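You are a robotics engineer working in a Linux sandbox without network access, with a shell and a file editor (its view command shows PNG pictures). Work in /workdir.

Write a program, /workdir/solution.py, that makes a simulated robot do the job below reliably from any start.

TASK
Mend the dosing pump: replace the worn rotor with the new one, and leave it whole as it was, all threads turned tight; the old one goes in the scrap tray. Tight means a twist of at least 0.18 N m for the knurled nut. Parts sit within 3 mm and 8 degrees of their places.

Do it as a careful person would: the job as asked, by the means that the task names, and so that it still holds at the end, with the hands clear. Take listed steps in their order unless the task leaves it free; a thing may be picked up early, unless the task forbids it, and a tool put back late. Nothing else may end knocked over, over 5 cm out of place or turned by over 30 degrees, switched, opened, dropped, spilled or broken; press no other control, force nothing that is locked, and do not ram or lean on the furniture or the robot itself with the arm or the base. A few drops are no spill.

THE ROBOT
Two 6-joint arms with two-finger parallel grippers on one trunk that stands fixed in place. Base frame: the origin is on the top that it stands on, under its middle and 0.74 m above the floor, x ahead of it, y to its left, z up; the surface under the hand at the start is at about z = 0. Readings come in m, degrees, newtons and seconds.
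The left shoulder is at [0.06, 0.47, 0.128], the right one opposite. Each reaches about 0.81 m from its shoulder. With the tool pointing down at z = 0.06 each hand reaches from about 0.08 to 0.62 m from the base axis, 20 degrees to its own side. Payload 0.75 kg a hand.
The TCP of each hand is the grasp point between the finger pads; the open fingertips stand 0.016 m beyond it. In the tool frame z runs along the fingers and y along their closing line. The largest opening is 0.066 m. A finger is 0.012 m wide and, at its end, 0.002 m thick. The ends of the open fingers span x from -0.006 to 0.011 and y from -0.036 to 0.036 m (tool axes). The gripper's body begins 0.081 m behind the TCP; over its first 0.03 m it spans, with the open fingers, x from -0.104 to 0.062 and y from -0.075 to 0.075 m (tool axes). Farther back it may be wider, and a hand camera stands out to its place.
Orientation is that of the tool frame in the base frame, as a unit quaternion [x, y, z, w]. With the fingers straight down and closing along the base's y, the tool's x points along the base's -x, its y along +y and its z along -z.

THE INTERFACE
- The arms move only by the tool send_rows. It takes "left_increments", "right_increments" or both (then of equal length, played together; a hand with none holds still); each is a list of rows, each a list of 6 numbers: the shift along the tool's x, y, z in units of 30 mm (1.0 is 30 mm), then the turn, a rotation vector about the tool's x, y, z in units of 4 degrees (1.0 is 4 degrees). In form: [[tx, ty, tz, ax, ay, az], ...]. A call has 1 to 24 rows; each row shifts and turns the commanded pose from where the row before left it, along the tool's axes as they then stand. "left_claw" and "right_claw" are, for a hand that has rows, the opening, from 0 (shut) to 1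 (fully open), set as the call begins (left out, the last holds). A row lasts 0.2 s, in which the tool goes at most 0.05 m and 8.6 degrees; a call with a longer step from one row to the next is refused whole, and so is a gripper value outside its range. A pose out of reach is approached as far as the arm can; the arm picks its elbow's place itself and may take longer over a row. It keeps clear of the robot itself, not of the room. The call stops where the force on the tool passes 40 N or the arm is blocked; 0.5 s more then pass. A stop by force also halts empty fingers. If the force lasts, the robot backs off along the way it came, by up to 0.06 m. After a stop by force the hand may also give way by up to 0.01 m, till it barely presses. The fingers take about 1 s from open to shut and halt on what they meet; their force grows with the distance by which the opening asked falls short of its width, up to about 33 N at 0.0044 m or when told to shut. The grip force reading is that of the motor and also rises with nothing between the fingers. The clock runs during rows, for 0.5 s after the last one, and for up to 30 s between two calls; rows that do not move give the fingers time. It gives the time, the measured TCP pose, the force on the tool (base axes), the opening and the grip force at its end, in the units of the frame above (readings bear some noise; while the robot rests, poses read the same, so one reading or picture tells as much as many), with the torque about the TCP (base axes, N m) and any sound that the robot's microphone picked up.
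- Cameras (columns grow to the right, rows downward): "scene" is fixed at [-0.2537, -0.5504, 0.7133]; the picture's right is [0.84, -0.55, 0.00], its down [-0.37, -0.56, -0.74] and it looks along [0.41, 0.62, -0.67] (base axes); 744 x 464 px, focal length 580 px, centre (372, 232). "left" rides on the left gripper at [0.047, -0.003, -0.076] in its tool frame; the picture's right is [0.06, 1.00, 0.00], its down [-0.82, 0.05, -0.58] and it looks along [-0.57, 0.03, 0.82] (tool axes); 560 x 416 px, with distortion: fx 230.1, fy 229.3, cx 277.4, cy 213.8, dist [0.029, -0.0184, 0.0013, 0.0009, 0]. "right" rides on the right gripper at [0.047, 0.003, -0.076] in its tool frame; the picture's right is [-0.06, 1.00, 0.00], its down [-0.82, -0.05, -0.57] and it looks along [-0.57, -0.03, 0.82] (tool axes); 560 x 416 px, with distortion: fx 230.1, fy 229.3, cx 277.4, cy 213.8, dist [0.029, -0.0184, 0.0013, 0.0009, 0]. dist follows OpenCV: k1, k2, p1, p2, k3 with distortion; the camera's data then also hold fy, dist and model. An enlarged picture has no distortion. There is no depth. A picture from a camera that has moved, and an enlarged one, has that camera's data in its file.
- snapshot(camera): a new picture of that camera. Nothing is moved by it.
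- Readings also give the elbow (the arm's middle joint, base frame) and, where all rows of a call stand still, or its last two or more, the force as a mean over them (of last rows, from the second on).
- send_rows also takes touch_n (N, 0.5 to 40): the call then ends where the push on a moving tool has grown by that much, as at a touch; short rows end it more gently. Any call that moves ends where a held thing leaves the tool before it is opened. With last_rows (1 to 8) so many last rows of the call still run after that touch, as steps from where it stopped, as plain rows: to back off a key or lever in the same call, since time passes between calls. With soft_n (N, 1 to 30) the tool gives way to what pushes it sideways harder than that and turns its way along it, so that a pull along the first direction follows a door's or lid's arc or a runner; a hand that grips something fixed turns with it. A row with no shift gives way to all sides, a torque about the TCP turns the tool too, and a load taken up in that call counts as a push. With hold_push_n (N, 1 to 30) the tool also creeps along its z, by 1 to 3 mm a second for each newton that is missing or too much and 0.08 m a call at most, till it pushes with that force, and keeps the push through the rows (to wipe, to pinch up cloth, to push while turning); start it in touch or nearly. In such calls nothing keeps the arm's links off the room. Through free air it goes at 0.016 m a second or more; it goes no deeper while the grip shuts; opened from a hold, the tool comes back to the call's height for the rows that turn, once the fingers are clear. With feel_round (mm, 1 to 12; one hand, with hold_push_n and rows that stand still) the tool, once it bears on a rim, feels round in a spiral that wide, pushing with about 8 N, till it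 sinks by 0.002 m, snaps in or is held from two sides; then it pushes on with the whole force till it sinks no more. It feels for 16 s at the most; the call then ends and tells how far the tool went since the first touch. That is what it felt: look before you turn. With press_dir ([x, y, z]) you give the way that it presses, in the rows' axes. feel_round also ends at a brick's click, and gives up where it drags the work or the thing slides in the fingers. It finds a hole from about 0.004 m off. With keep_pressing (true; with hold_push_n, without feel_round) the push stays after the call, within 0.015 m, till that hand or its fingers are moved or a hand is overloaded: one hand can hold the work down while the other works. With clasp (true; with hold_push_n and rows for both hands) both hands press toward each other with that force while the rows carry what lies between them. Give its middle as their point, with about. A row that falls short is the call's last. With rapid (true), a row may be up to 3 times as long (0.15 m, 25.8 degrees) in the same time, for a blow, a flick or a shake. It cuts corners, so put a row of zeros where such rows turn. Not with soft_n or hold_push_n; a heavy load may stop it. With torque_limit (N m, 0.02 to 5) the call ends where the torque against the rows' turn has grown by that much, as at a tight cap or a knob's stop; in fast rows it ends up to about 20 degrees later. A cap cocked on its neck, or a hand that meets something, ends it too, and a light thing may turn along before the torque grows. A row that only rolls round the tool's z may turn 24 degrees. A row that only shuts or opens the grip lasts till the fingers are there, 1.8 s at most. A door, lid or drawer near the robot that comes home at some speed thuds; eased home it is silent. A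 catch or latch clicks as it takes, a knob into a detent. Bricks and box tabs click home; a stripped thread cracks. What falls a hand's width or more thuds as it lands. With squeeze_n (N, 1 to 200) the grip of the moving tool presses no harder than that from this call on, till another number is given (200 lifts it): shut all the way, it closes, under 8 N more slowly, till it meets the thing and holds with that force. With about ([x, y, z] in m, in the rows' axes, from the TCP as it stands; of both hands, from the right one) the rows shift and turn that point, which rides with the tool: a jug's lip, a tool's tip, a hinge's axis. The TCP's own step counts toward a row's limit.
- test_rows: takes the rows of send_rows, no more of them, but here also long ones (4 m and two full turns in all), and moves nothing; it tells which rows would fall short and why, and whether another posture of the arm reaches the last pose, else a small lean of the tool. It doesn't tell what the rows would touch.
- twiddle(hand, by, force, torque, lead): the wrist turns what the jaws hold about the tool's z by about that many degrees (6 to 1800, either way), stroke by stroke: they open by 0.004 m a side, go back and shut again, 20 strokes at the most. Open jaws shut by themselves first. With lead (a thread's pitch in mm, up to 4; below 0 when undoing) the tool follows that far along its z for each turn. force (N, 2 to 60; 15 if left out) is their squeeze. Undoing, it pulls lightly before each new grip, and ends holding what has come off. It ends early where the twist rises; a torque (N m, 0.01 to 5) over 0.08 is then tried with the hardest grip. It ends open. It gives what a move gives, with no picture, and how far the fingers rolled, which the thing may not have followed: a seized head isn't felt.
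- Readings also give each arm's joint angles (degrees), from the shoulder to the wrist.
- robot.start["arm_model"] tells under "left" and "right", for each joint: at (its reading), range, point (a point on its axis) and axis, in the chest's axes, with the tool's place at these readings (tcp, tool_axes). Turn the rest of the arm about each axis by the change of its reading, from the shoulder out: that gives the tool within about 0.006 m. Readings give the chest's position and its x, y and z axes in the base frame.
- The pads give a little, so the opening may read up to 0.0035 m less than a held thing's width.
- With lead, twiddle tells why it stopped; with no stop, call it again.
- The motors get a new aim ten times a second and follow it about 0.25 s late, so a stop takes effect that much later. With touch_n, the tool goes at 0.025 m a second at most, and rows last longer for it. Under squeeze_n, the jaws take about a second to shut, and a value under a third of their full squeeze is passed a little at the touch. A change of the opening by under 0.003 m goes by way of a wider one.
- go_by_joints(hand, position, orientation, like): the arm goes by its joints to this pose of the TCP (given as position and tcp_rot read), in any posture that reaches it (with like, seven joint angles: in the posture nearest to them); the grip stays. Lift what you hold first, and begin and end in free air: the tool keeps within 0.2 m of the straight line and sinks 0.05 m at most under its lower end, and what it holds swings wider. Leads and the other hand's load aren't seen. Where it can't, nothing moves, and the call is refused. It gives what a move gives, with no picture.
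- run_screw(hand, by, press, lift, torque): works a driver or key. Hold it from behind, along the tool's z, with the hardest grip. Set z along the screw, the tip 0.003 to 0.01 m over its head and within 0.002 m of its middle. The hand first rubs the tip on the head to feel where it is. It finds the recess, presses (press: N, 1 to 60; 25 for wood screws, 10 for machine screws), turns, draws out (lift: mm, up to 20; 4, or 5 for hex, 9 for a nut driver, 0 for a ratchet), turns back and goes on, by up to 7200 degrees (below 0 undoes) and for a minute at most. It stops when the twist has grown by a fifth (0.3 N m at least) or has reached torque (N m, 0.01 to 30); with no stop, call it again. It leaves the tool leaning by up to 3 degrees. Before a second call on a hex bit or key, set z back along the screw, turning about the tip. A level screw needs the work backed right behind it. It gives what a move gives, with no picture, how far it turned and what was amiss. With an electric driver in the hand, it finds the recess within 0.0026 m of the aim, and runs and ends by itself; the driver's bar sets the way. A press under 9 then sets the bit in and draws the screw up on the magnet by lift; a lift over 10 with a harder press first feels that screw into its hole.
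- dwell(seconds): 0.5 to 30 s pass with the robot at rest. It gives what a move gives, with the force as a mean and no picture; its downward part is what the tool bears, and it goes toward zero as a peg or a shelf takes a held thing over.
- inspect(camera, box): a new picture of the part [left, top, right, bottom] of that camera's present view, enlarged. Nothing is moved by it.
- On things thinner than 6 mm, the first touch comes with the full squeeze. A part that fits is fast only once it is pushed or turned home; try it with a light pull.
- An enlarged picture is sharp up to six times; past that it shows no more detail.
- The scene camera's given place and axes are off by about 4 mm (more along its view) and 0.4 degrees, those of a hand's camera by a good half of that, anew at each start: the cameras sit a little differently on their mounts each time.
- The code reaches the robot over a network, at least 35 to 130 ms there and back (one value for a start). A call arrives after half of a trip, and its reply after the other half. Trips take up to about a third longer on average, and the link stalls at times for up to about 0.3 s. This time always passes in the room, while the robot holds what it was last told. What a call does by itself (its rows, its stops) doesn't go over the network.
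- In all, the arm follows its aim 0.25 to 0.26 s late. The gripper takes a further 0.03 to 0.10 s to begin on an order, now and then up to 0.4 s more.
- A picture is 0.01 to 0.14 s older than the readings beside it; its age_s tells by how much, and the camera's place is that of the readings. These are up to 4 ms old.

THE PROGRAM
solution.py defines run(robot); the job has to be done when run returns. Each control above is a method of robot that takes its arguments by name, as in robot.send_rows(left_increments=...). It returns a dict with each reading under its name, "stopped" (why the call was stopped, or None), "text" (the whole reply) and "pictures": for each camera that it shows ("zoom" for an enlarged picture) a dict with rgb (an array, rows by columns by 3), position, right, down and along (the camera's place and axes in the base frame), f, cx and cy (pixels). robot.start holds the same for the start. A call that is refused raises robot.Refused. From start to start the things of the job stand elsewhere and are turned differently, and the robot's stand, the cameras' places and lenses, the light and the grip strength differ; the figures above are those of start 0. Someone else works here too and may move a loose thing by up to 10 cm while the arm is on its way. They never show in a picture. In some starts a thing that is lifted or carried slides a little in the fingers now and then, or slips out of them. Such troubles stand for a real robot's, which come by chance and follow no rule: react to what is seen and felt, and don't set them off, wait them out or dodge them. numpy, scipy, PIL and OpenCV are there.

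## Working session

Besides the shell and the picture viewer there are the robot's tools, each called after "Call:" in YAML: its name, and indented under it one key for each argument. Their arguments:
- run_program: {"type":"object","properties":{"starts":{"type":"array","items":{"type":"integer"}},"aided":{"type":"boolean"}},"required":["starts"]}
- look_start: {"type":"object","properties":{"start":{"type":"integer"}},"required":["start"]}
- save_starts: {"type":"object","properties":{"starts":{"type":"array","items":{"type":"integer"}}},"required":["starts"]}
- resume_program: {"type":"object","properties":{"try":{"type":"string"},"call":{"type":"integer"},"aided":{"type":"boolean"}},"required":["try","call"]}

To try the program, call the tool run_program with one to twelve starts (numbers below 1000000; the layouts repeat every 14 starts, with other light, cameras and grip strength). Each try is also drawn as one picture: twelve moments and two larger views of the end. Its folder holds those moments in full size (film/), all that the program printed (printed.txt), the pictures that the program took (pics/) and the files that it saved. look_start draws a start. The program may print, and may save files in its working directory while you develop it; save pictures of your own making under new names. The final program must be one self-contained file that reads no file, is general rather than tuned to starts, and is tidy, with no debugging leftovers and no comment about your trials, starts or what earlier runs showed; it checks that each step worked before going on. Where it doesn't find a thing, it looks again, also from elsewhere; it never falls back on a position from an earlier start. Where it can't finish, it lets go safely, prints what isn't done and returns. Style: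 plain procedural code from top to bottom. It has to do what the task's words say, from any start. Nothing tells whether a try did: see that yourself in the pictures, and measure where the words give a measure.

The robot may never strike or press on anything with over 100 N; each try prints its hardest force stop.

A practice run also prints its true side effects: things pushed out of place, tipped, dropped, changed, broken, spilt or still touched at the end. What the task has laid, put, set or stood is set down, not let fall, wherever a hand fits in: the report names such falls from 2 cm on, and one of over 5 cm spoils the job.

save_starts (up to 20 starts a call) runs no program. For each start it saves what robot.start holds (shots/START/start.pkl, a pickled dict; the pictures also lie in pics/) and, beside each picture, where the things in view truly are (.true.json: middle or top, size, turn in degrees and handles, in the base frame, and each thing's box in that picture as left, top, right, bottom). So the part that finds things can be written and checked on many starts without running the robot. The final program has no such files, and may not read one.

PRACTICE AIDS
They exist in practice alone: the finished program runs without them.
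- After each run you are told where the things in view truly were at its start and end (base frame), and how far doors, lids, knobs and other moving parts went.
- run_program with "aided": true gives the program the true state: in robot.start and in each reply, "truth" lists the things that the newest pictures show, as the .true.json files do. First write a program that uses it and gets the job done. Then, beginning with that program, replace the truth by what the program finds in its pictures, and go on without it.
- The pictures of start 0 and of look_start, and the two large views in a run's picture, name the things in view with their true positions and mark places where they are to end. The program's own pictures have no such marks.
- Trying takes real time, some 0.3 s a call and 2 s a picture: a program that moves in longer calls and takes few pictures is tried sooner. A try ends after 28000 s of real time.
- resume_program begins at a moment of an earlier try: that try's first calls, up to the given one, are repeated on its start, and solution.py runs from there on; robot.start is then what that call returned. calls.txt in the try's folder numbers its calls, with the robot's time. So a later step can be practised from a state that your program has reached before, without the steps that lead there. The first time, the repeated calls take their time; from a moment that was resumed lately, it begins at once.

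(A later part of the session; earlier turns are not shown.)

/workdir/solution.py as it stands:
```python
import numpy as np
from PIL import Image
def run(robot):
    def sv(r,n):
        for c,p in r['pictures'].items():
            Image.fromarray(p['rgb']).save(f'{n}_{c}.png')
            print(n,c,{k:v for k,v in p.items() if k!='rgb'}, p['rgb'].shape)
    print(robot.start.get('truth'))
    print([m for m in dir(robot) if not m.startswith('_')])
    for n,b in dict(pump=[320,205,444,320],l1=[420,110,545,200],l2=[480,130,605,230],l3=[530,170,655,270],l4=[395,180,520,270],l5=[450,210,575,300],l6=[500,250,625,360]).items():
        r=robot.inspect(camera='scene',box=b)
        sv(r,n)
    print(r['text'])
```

Call:
run_program:
  starts: [1]
  aided: true

```text
start 1: the program ran to its end; ended at 2 s after 7 calls; force stops 0; side effects: none; picture: runs/002_start1/film.png
truly, at the start (base frame, m): dosing pump middle [0.16, 0.123, 0.05], turned -86.0 degrees; new rotor middle [0.063, 0.103, 0.016], turned -84.0 degrees; pump cover middle [0.16, 0.123, 0.094], turned -86.0 degrees; knurled nut middle [0.157, 0.169, 0.104], turned -86.0 degrees; knurled nut middle [0.164, 0.077, 0.104], turned -86.0 degrees; worn rotor middle [0.16, 0.123, 0.082], turned -86.0 degrees; scrap tray top [0.147, -0.176, 0.004], turned -104.0 degrees; spares tray middle [0.25, 0.378, 0.007], turned -67.0 degrees; scrap tray middle [0.147, -0.176, 0.015], turned -104.0 degrees
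truly, at the end (base frame, m): dosing pump middle [0.16, 0.123, 0.05], turned -86.0 degrees; new rotor middle [0.063, 0.103, 0.016], turned -84.0 degrees; pump cover middle [0.16, 0.123, 0.094], turned -86.0 degrees; knurled nut middle [0.157, 0.169, 0.104], turned -86.0 degrees; knurled nut middle [0.164, 0.077, 0.104], turned -86.0 degrees; worn rotor middle [0.16, 0.123, 0.082], turned -86.0 degrees; scrap tray top [0.147, -0.176, 0.004], turned -104.0 degrees; spares tray middle [0.25, 0.378, 0.007], turned -67.0 degrees; scrap tray middle [0.147, -0.176, 0.015], turned -104.0 degrees
.104], 'size': [0.026, 0.026, 0.032], 'yaw': -86.0, 'tilt': 0, 'foot_top_z': [0.088, 0.119]}, {'name': 'worn rotor', 'centre': [0.16, 0.123, 0.082], 'size': [0.043, 0.016, 0.031], 'yaw': -86.0, 'tilt': 0, 'foot_top_z': [0.066, 0.097]}, {'name': 'scrap tray', 'top': [0.147, -0.176, 0.004], 'size': [0.136, 0.136], 'yaw': -104.0}, {'name': 'spares tray', 'centre': [0.25, 0.378, 0.007], 'size': [0.2, 0.2, 0.014], 'yaw': -67.0, 'tilt': 0, 'foot_top_z': [0.0, 0.014]}, {'name': 'scrap tray', 'centre': [0.147, -0.176, 0.015], 'size': [0.15, 0.15, 0.03], 'yaw': -104.0, 'tilt': 0, 'foot_top_z': [0.0, 0.03]}]
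['Refused', 'start']
pump zoom {'position': array([-0.3501, -0.5029,  0.9211]), 'right': array([ 0.7779, -0.6284,  0.    ]), 'down': array([-0.4396, -0.5442, -0.7146]), 'along': array([ 0.449 ,  0.5559, -0.6996]), 'f': 2526.8, 'cx': 331.7, 'cy': 108.9, 'age_s': 0.027} (464, 744, 3)
l1 zoom {'position': array([-0.3501, -0.5029,  0.9211]), 'right': array([ 0.7779, -0.6284,  0.    ]), 'down': array([-0.4396, -0.5442, -0.7146]), 'along': array([ 0.449 ,  0.5559, -0.6996]), 'f': 3228.7, 'cx': -197.7, 'cy': 629.0, 'age_s': 0.015} (464, 744, 3)
l2 zoom {'position': array([-0.3501, -0.5029,  0.9211]), 'right': array([ 0.7779, -0.6284,  0.    ]), 'down': array([-0.4396, -0.5442, -0.7146]), 'along': array([ 0.449 ,  0.5559, -0.6996]), 'f': 2905.8, 'cx': -419.1, 'cy': 473.3, 'age_s': 0.027} (464, 744, 3)
l3 zoom {'position': array([-0.3501, -0.5029,  0.9211]), 'right': array([ 0.7779, -0.6284,  0.    ]), 'down': array([-0.4396, -0.5442, -0.7146]), 'along': array([ 0.449 ,  0.5559, -0.6996]), 'f': 2905.8, 'cx': -651.1, 'cy': 287.7, 'age_s': 0.019} (464, 744, 3)
l4 zoom {'position': array([-0.3501, -0.5029,  0.9211]), 'right': array([ 0.7779, -0.6284,  0.    ]), 'down': array([-0.4396, -0.5442, -0.7146]), 'along': array([ 0.449 ,  0.5559, -0.6996]), 'f': 3228.7, 'cx': -68.8, 'cy': 268.1, 'age_s': 0.021} (464, 744, 3)
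l5 zoom {'position': array([-0.3501, -0.5029,  0.9211]), 'right': array([ 0.7779, -0.6284,  0.    ]), 'down': array([-0.4396, -0.5442, -0.7146]), 'along': array([ 0.449 ,  0.5559, -0.6996]), 'f': 3228.7, 'cx': -352.4, 'cy': 113.4, 'age_s': 0.046} (464, 744, 3)
l6 zoom {'position': array([-0.3501, -0.5029,  0.9211]), 'right': array([ 0.7779, -0.6284,  0.    ]), 'down': array([-0.4396, -0.5442, -0.7146]), 'along': array([ 0.449 ,  0.5559, -0.6996]), 'f': 2641.7, 'cx': -431.6, 'cy': -75.9, 'age_s': 0.022} (464, 744, 3)
4.22 times; it has an f, cx and cy of its own
```

View /workdir/pics/m2.png

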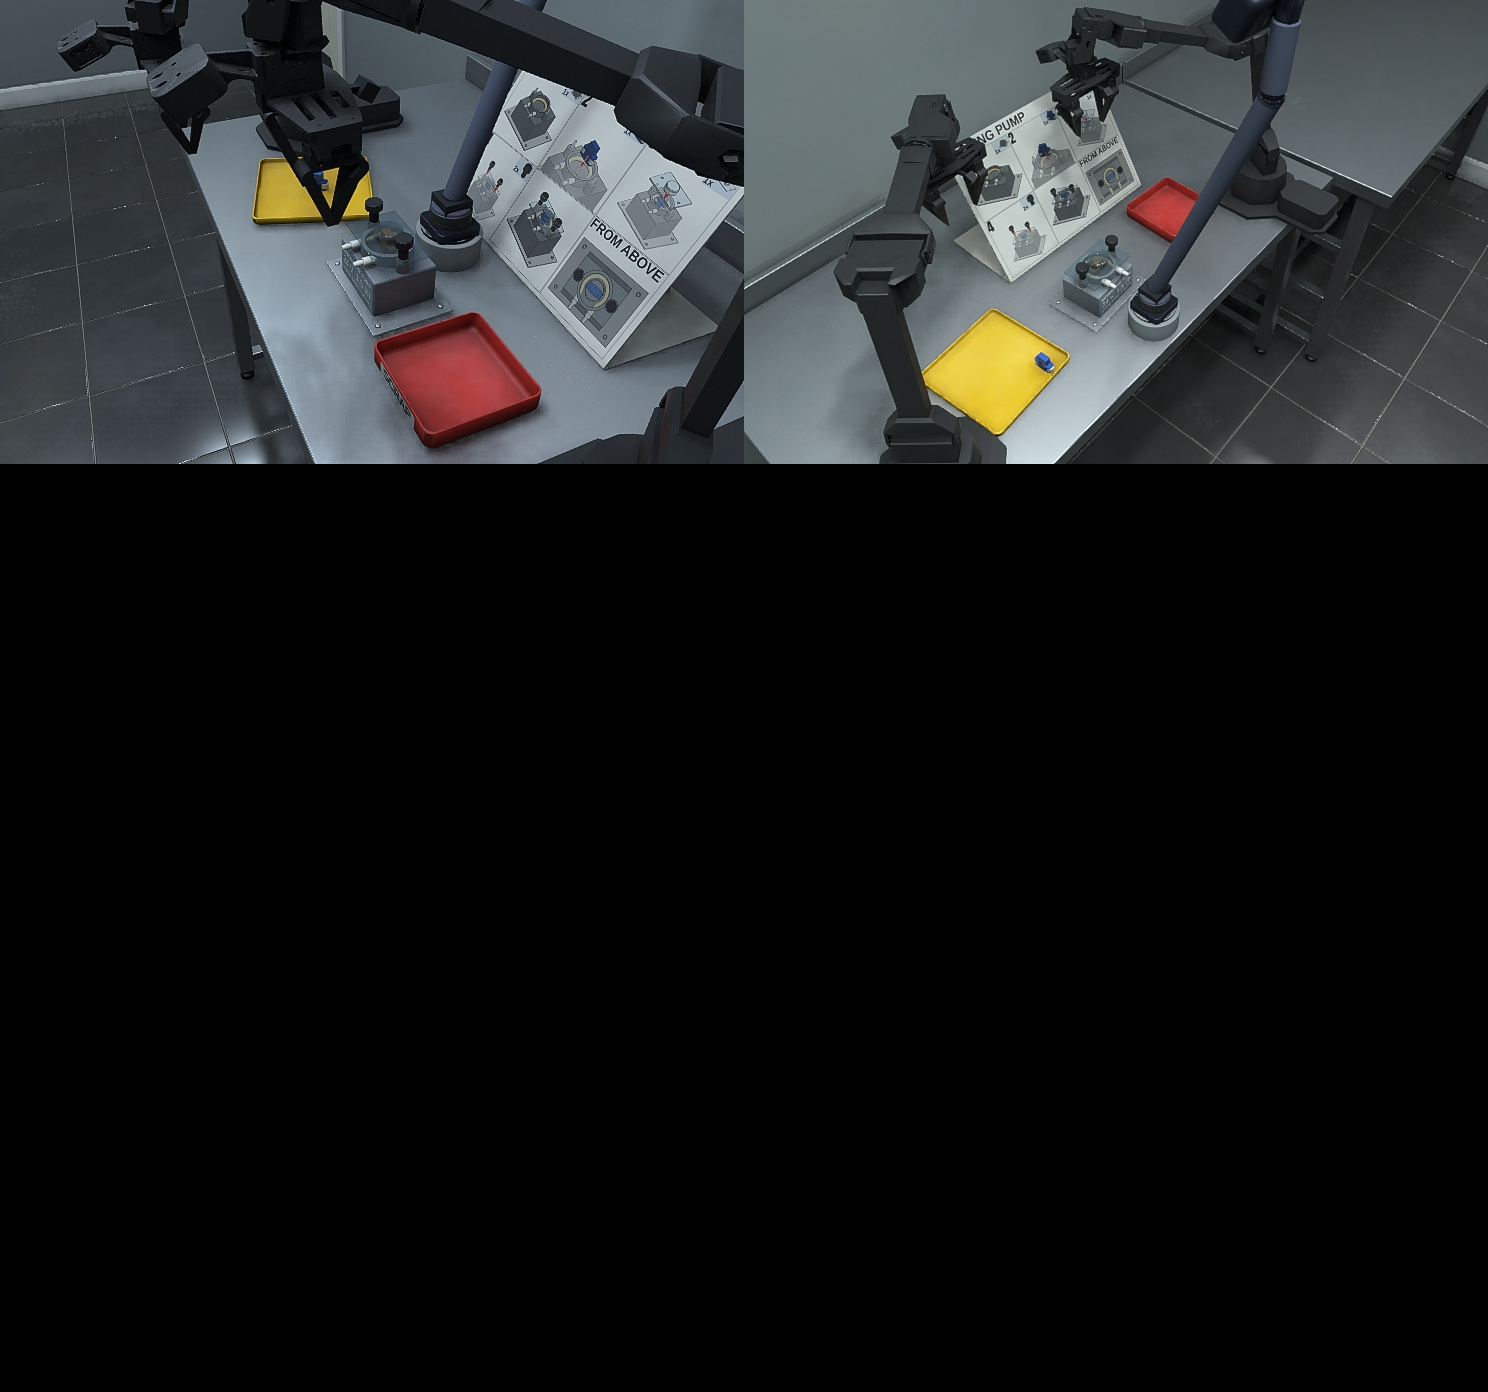

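```bash
cd /workdir && ls -R runs | head -50; cat runs/002_start1/calls.txt; cat > mont.py <<'EOF'
import sys
from PIL import Image
def mont(files,out,cols=2,scale=1.0):
    ims=[Image.open(f).convert('RGB') for f in files]
    if scale!=1: ims=[i.resize((int(i.width*scale),int(i.height*scale)),Image.LANCZOS) for i in ims]
    w=max(i.width for i in ims);h=max(i.height for i in ims)
    rows=(len(ims)+cols-1)//cols
    W=Image.new('RGB',(w*cols,h*rows))
    for k,im in enumerate(ims): W.paste(im,((k%cols)*w,(k//cols)*h))
    W.save(out)
if __name__=='__main__':
    mont(sys.argv[4:],sys.argv[1],int(sys.argv[2]),float(sys.argv[3]))
EOF
cd runs/002_start1; python3 ../../mont.py /workdir/pics/a.png 2 1 $(ls pics/*zoom*.png | head -7)
```

```text
runs:
002_start1

runs/002_start1:
calls.txt
film
film.png
l1_zoom.png
l2_zoom.png
l3_zoom.png
l4_zoom.png
l5_zoom.png
l6_zoom.png
pics
printed.txt
pump_zoom.png
solution.py

runs/002_start1/film:
00_0s.png
01_0s.png
02_0s.png
03_0s.png
04_0s.png
05_0s.png
06_2s.png
07_2s.png
08_2s.png
09_2s.png
10_2s.png
11_2s.png

runs/002_start1/pics:
000_left.json
000_left.png
000_right.json
000_right.png
000_scene.json
000_scene.png
001_zoom.json
001_zoom.png
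002_zoom.json
002_zoom.png
003_zoom.json
003_zoom.png
004_zoom.json
004_zoom.png
005_zoom.json
005_zoom.png
006_zoom.json
1 0.1 s inspect
2 0.4 s inspect
3 0.8 s inspect
4 1.2 s inspect
5 1.6 s inspect
6 2.0 s inspect
7 2.4 s inspect
```

View /workdir/pics/a.png

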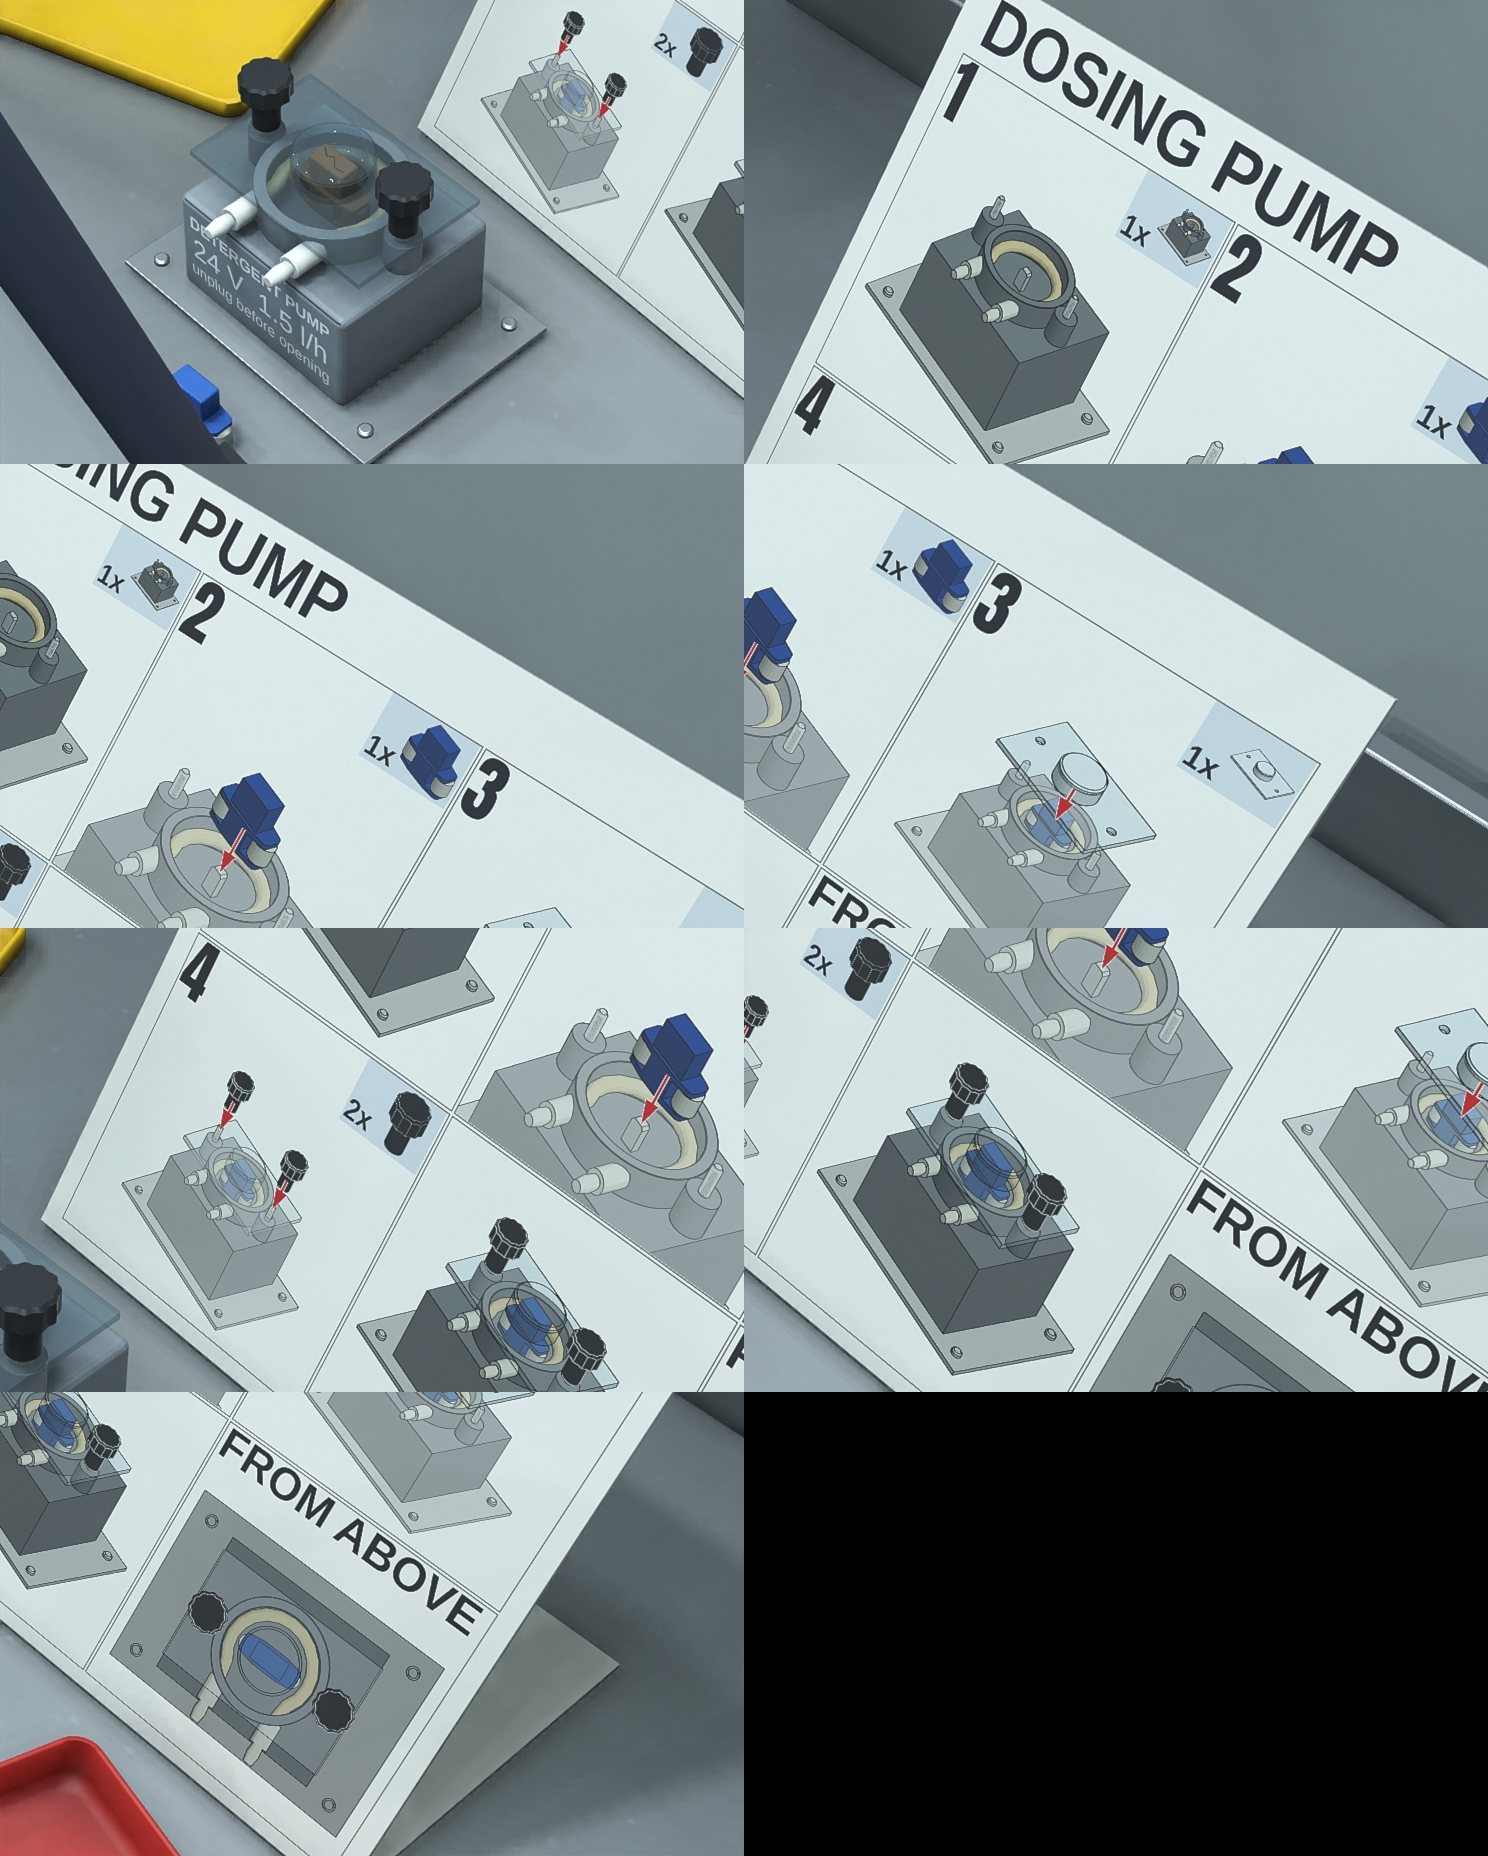

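```bash
mkdir -p /workdir/dev && cd /workdir && cat > dev/lib0.py <<'EOF'
import numpy as np, time, pickle
from scipy.spatial.transform import Rotation as Rot
from PIL import Image
np.set_printoptions(precision=4,suppress=True,linewidth=160)
DOWN=np.diag([-1.,1,-1])
def down(yaw): return Rot.from_euler('z',yaw,degrees=True).as_matrix()@DOWN
def pose(r,h): return np.array(r[h+'_position']),Rot.from_quat(r[h+'_tcp_rot']).as_matrix()
def rows_to(p0,R0,p1,R1,step=0.03,ang=6):
    rv=Rot.from_matrix(R0.T@R1).as_rotvec()
    n=int(max(1,np.ceil(np.linalg.norm(p1-p0)/step),np.ceil(np.degrees(np.linalg.norm(rv))/ang)))
    out=[];R=R0
    for i in range(n):
        out.append(list(R.T@(p1-p0)/n/0.03)+list(np.degrees(rv)/n/4))
        R=R@Rot.from_rotvec(rv/n).as_matrix()
    return [[float(x) for x in r] for r in out]
def thing(r,name): return [t for t in r['truth'] if t['name']==name and 'centre' in t]
EOF
cat > dev/e1.py <<'EOF'
def run(robot):
    r=robot.start
    pump=thing(r,'dosing pump')[0]; c=np.array(pump['centre'])
    cmd={h:pose(r,h) for h in ('left','right')}
    def go(h,p,R,**k):
        rows=rows_to(*cmd[h],p,R)
        while rows:
            t=time.time()
            r=robot.send_rows(**{h+'_increments':rows[:24]},**k); rows=rows[24:]
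        cmd[h]=(p,R)
        q,Q=pose(r,h)
        print(h,'cmd',p,'err mm',(q-p)*1000,'rot err',Rot.from_matrix(Q@R.T).as_rotvec(degrees=True),r['stopped'],r[h+'_wrist_force'],r[h+'_joint angles'],'t',round(time.time()-t,2),r['clock'])
        return r
    r=go('right',np.array([0.25,-0.3,0.28]),down(0))
    print(r['text']); print(r.keys(), type(r['pictures']), list(r['pictures']))
    r=go('left',np.array([c[0]+0.02,c[1],0.26]),down(0))
    t=time.time();robot.snapshot(camera='left');print('snap',time.time()-t)
    r=go('left',np.array([c[0]+0.02,c[1],0.19]),down(0))
    robot.snapshot(camera='left')
    robot.inspect(camera='left',box=[140,20,420,228])
    for d in ([0.002,0,0],[0.002,0,0],[0.002,0,0],[-0.002,0,0],[-0.002,0,0],[-0.002,0,0],[0,0.002,0],[0,0.002,0],[0,0.002,0],[0,-0.002,0],[0,-0.002,0],[0,-0.002,0],[0,0,0.002],[0,0,0.002],[0,0,0.002],[0,0,-0.002],[0,0,-0.002],[0,0,-0.002]):
        r=go('left',cmd['left'][0]+d,down(0))
    r=go('left',np.array([c[0],c[1],0.15]),down(0))
    robot.snapshot(camera='left')
    robot.inspect(camera='left',box=[140,20,420,228])
    r=robot.inspect(camera='scene',box=[290,80,480,300])
    print(r['text'],r.get('truth'))
    r=go('left',np.array([c[0],c[1],0.17]),down(-90))
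    robot.snapshot(camera='left')
    r=robot.inspect(camera='scene',box=[290,80,480,300])
EOF
cat dev/lib0.py dev/e1.py > solution.py
```

```text
(no output)
```

Call:
run_program:
  starts: [0]
  aided: true

```text
start 0: the program ran to its end; ended at 24 s after 31 calls; force stops 0; side effects: none; picture: runs/003_start0/film.png
truly, at the start (base frame, m): dosing pump middle [0.133, 0.001, 0.05], turned -91.0 degrees; new rotor middle [0.183, 0.191, 0.02], turned -15.0 degrees; pump cover middle [0.133, 0.001, 0.094], turned -91.0 degrees; knurled nut middle [0.134, 0.047, 0.104], turned -91.0 degrees; knurled nut middle [0.133, -0.045, 0.104], turned -91.0 degrees; worn rotor middle [0.133, 0.001, 0.082], turned -91.0 degrees; scrap tray top [0.11, -0.239, 0.004], turned -113.0 degrees; dosing pump leaflet middle [0.373, -0.095, 0.133], turned -93.0 degrees; scrap tray middle [0.11, -0.239, 0.015], turned -113.0 degrees; spares tray middle [0.123, 0.287, 0.007], turned -98.0 degrees
truly, at the end (base frame, m): dosing pump middle [0.133, 0.001, 0.05], turned -91.0 degrees; new rotor middle [0.183, 0.191, 0.02], turned -15.0 degrees; pump cover middle [0.133, 0.001, 0.094], turned -91.0 degrees; knurled nut middle [0.134, 0.047, 0.104], turned -91.0 degrees; knurled nut middle [0.133, -0.045, 0.104], turned -91.0 degrees; worn rotor middle [0.133, 0.001, 0.082], turned -91.0 degrees; scrap tray top [0.11, -0.239, 0.004], turned -113.0 degrees; dosing pump leaflet middle [0.373, -0.095, 0.133], turned -93.0 degrees; scrap tray middle [0.11, -0.239, 0.015], turned -113.0 degrees; spares tray middle [0.123, 0.287, 0.007], turned -98.0 degrees
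 0.1146 -0.573   0.    ] None [-2.3, 16.1, -6.1] [79.0, 24.1, 0.0, 62.9, -0.5, 93.0, 78.9] t 0.37 16.0
left cmd [0.153 0.001 0.196] err mm [-0.2  1.7 -1.3] rot err [ 0.2292 -0.573   0.    ] None [-3.1, 16.0, -7.3] [79.0, 24.1, 0.0, 62.6, -0.5, 93.3, 78.9] t 0.52 16.8
left cmd [0.153 0.001 0.194] err mm [-0.2  1.7  0.8] rot err [ 0.2292 -0.573   0.    ] None [-2.1, 9.2, -2.8] [79.0, 24.1, 0.0, 62.6, -0.5, 93.3, 78.9] t 0.38 17.5
left cmd [0.153 0.001 0.192] err mm [-0.1  1.6  2.5] rot err [ 0.2292 -0.573   0.    ] None [-2.7, 12.0, -2.7] [79.0, 24.2, 0.0, 62.6, -0.5, 93.3, 78.9] t 0.39 18.3
left cmd [0.153 0.001 0.19 ] err mm [0.2 0.1 4.4] rot err [-0.3438 -0.6875  0.    ] None [0.1, -1.9, 5.3] [79.0, 24.2, 0.0, 62.6, -0.5, 92.8, 78.9] t 0.37 19.1
left cmd [0.133 0.001 0.15 ] err mm [ 1.5 -0.5  0.4] rot err [ 0.3438 -0.573  -0.1146] None [1.6, -9.2, 3.3] [81.2, 24.2, 0.0, 71.0, -0.5, 85.0, 81.1] t 0.49 20.0
2.11 times; it has an f, cx and cy of its own [{'name': 'dosing pump', 'centre': [0.133, 0.001, 0.05], 'size': [0.17, 0.12, 0.1], 'yaw': -91.0, 'tilt': 0, 'foot_top_z': [0.0, 0.1]}, {'name': 'new rotor', 'centre': [0.183, 0.191, 0.02], 'size': [0.043, 0.016, 0.031], 'yaw': -15.0, 'tilt': 0, 'foot_top_z': [0.004, 0.035]}, {'name': 'pump cover', 'centre': [0.133, 0.001, 0.094], 'size': [0.114, 0.076, 0.02], 'yaw': -91.0, 'tilt': 0, 'foot_top_z': [0.084, 0.104]}, {'name': 'knurled nut', 'centre': [0.134, 0.047, 0.104], 'size': [0.026, 0.026, 0.032], 'yaw': -91.0, 'tilt': 0, 'foot_top_z': [0.088, 0.119]}, {'name': 'knurled nut', 'centre': [0.133, -0.045, 0.104], 'size': [0.026, 0.026, 0.032], 'yaw': -91.0, 'tilt': 0, 'foot_top_z': [0.088, 0.119]}, {'name': 'worn rotor', 'centre': [0.133, 0.001, 0.082], 'size': [0.043, 0.016, 0.031], 'yaw': -91.0, 'tilt': 0, 'foot_top_z': [0.066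, 0.097]}, {'name': 'scrap tray', 'top': [0.11, -0.239, 0.004], 'size': [0.136, 0.136], 'yaw': -113.0}, {'name': 'dosing pump leaflet', 'centre': [0.373, -0.095, 0.133], 'size': [0.42, 0.193, 0.265], 'yaw': -93.0, 'tilt': 0, 'foot_top_z': [0.0, 0.265]}, {'name': 'scrap tray', 'centre': [0.11, -0.239, 0.015], 'size': [0.15, 0.15, 0.03], 'yaw': -113.0, 'tilt': 0, 'foot_top_z': [0.0, 0.03]}, {'name': 'spares tray', 'centre': [0.123, 0.287, 0.007], 'size': [0.2, 0.2, 0.014], 'yaw': -98.0, 'tilt': 0, 'foot_top_z': [0.0, 0.014]}]
left cmd [0.133 0.001 0.17 ] err mm [ 1.2  0.8 -7.3] rot err [ 0.8914 -0.5673  0.3242] None [-0.8, 7.0, -6.8] [81.3, 24.2, 0.0, 68.7, -0.7, 87.9, -8.5] t 1.45 23.8
```

```bash
cd /workdir/runs/003_start0 && cat printed.txt | cut -c1-220 | grep -v truth | head -60; ls pics; python3 ../../mont.py /workdir/pics/a.png 3 1 $(ls pics/*.png | tail -n +4)
```

```text
right cmd [ 0.25 -0.3   0.28] err mm [-0.3  3.6 -0.5] rot err [ 0.3438 -0.2292  0.    ] None [6.1, 5.3, 3.0] [42.4, -18.8, 0.0, 99.6, 0.1, 98.8, 42.3] t 0.88 1.8
clock: 1.8
left_position: [0.3361, 0.107, 0.2641]
left_tcp_rot: [0.002, 1.0, 0.007, -0.004]
left_wrist_force: [0.1, 0.3, -1.1]
left_moment: [-0.01, -0.13, 0.03]
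left_opening: 0.0661
left_grasp_force: 0.0
left_joint angles: [52.8, 22.7, 0.0, 51.4, 0.0, 106.8, 52.5]
left_elbow: [0.1615, 0.3343, 0.3827]
right_position: [0.2497, -0.2964, 0.2795]
right_tcp_rot: [0.0, 1.0, 0.003, 0.002]
right_wrist_force: [6.1, 5.3, 3.0]
right_moment: [0.29, -0.17, 0.0]
right_opening: 0.0658
right_grasp_force: 0.0
right_joint angles: [42.4, -18.8, 0.0, 99.6, 0.1, 98.8, 42.3]
right_elbow: [0.0291, -0.4971, 0.4301]
right joints allow a turn about the tool's z of: [130.0, -210.0]
chest position: [0.0, 0.0001, 0.1281]
chest axes: [[1.0, 0.0, 0.0], [0.0, 1.0, 0.0], [0.0, 0.0, 1.0]]
dict_keys(['stopped', 'text', 'clock', 'left_position', 'left_tcp_rot', 'left_wrist_force', 'left_moment', 'left_opening', 'left_grasp_force', 'left_joint angles', 'left_elbow', 'right_position', 'right_tcp_rot', 'right_
left cmd [0.153 0.001 0.26 ] err mm [-2.5 -0.2 -0.5] rot err [ 0.2292 -0.2292 -0.1146] None [-4.6, 19.8, -11.4] [79.1, 28.2, 0.0, 43.4, -0.2, 108.6, 78.9] t 0.97 3.9
snap 1.0772590637207031
left cmd [0.153 0.001 0.19 ] err mm [-0.6 -3.2 -8.2] rot err [ 1.1459 -0.3438 -0.1146] None [4.1, -22.3, 4.6] [79.1, 26.1, 0.0, 62.0, -0.5, 93.1, 79.0] t 0.68 5.2
left cmd [0.155 0.001 0.19 ] err mm [-1.5 -2.6 -9. ] rot err [ 1.1459 -0.3438 -0.1146] None [3.5, -20.5, 3.3] [79.0, 26.0, 0.0, 62.3, -0.5, 92.9, 78.8] t 0.43 6.1
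left cmd [0.157 0.001 0.19 ] err mm [-2.1 -2.3 -9.1] rot err [ 1.1459 -0.3438 -0.1146] None [2.5, -15.4, 1.6] [78.8, 26.0, 0.0, 62.3, -0.5, 92.9, 78.7] t 0.42 6.9
left cmd [0.159 0.001 0.19 ] err mm [-1.8 -1.6 -9.3] rot err [ 1.1459 -0.3438 -0.1146] None [4.3, -22.3, 4.5] [78.6, 25.9, 0.0, 62.4, -0.5, 92.8, 78.4] t 0.39 7.6
left cmd [0.157 0.001 0.19 ] err mm [ 0.  -0.8 -8.8] rot err [ 1.1459 -0.3438 -0.1146] None [4.8, -22.6, 5.7] [78.6, 25.7, 0.0, 62.7, -0.5, 92.8, 78.4] t 0.4 8.4
left cmd [0.155 0.001 0.19 ] err mm [ 1.5 -0.8 -9.1] rot err [ 1.1459 -0.3438  0.    ] None [4.0, -17.1, 2.1] [78.6, 25.7, 0.0, 62.7, -0.5, 92.7, 78.6] t 0.37 9.2
left cmd [0.153 0.001 0.19 ] err mm [ 0.4 -1.3 -9.1] rot err [ 1.1459 -0.3438  0.    ] None [4.1, -18.5, 3.5] [79.0, 25.7, 0.0, 62.8, -0.5, 92.7, 78.9] t 0.38 9.9
left cmd [0.153 0.003 0.19 ] err mm [ 0.  -1.1 -8. ] rot err [ 1.1459 -0.3438  0.    ] None [4.6, -22.6, 4.1] [79.0, 25.1, 0.0, 63.5, -0.5, 92.5, 78.9] t 0.4 10.7
left cmd [0.153 0.005 0.19 ] err mm [-0.4 -0.8 -8. ] rot err [ 1.1459 -0.3438  0.    ] None [3.5, -21.8, 4.8] [79.0, 24.6, 0.0, 64.4, -0.5, 92.2, 78.9] t 0.5 11.4
left cmd [0.153 0.007 0.19 ] err mm [-0.9 -1.2 -7.9] rot err [ 1.1459 -0.4583  0.    ] None [3.7, -21.2, 4.6] [79.0, 24.1, 0.0, 65.1, -0.5, 91.9, 78.9] t 0.39 12.2
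left cmd [0.153 0.005 0.19 ] err mm [-0.9  0.9 -7.9] rot err [ 1.0313 -0.4584  0.    ] None [0.3, -5.9, -1.8] [79.0, 24.1, 0.0, 65.1, -0.5, 91.8, 78.9] t 0.39 13.0
left cmd [0.153 0.003 0.19 ] err mm [-0.4  0.8 -3.2] rot err [ 0.4584 -0.4584  0.    ] None [-1.9, 12.0, -6.8] [79.0, 24.1, 0.0, 64.2, -0.5, 92.1, 78.9] t 0.38 13.7
left cmd [0.153 0.001 0.19 ] err mm [ 0.   2.2 -1.1] rot err [ 0.3438 -0.4584  0.    ] None [-3.2, 14.8, -6.6] [79.0, 24.1, 0.0, 63.8, -0.5, 92.3, 78.9] t 0.38 14.5
left cmd [0.153 0.001 0.192] err mm [-0.2  1.8 -0.5] rot err [ 0.2292 -0.573   0.    ] None [-3.0, 15.1, -6.5] [79.0, 24.1, 0.0, 63.3, -0.5, 92.7, 78.9] t 0.37 15.2
left cmd [0.153 0.001 0.194] err mm [-0.1  1.6 -0.5] rot err [ 0.1146 -0.573   0.    ] None [-2.3, 16.1, -6.1] [79.0, 24.1, 0.0, 62.9, -0.5, 93.0, 78.9] t 0.37 16.0
left cmd [0.153 0.001 0.196] err mm [-0.2  1.7 -1.3] rot err [ 0.2292 -0.573   0.    ] None [-3.1, 16.0, -7.3] [79.0, 24.1, 0.0, 62.6, -0.5, 93.3, 78.9] t 0.52 16.8
left cmd [0.153 0.001 0.194] err mm [-0.2  1.7  0.8] rot err [ 0.2292 -0.573   0.    ] None [-2.1, 9.2, -2.8] [79.0, 24.1, 0.0, 62.6, -0.5, 93.3, 78.9] t 0.38 17.5
left cmd [0.153 0.001 0.192] err mm [-0.1  1.6  2.5] rot err [ 0.2292 -0.573   0.    ] None [-2.7, 12.0, -2.7] [79.0, 24.2, 0.0, 62.6, -0.5, 93.3, 78.9] t 0.39 18.3
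left cmd [0.153 0.001 0.19 ] err mm [0.2 0.1 4.4] rot err [-0.3438 -0.6875  0.    ] None [0.1, -1.9, 5.3] [79.0, 24.2, 0.0, 62.6, -0.5, 92.8, 78.9] t 0.37 19.1
left cmd [0.133 0.001 0.15 ] err mm [ 1.5 -0.5  0.4] rot err [ 0.3438 -0.573  -0.1146] None [1.6, -9.2, 3.3] [81.2, 24.2, 0.0, 71.0, -0.5, 85.0, 81.1] t 0.49 20.0
2.11 times; it has an f, cx and cy of its own [{'name': 'dosing pump', 'centre': [0.133, 0.001, 0.05], 'size': [0.17, 0.12, 0.1], 'yaw': -91.0, 'tilt': 0, 'foot_top_z': [0.0, 0.1]}, {'name': 'new rotor', 'centre': [0.183
left cmd [0.133 0.001 0.17 ] err mm [ 1.2  0.8 -7.3] rot err [ 0.8914 -0.5673  0.3242] None [-0.8, 7.0, -6.8] [81.3, 24.2, 0.0, 68.7, -0.7, 87.9, -8.5] t 1.45 23.8
000_left.json
000_left.png
000_right.json
000_right.png
000_scene.json
000_scene.png
003_left.json
003_left.png
006_left.json
006_left.png
007_zoom.json
007_zoom.png
029_left.json
029_left.png
030_zoom.json
030_zoom.png
031_zoom.json
031_zoom.png
034_left.json
034_left.png
035_zoom.json
035_zoom.png
```

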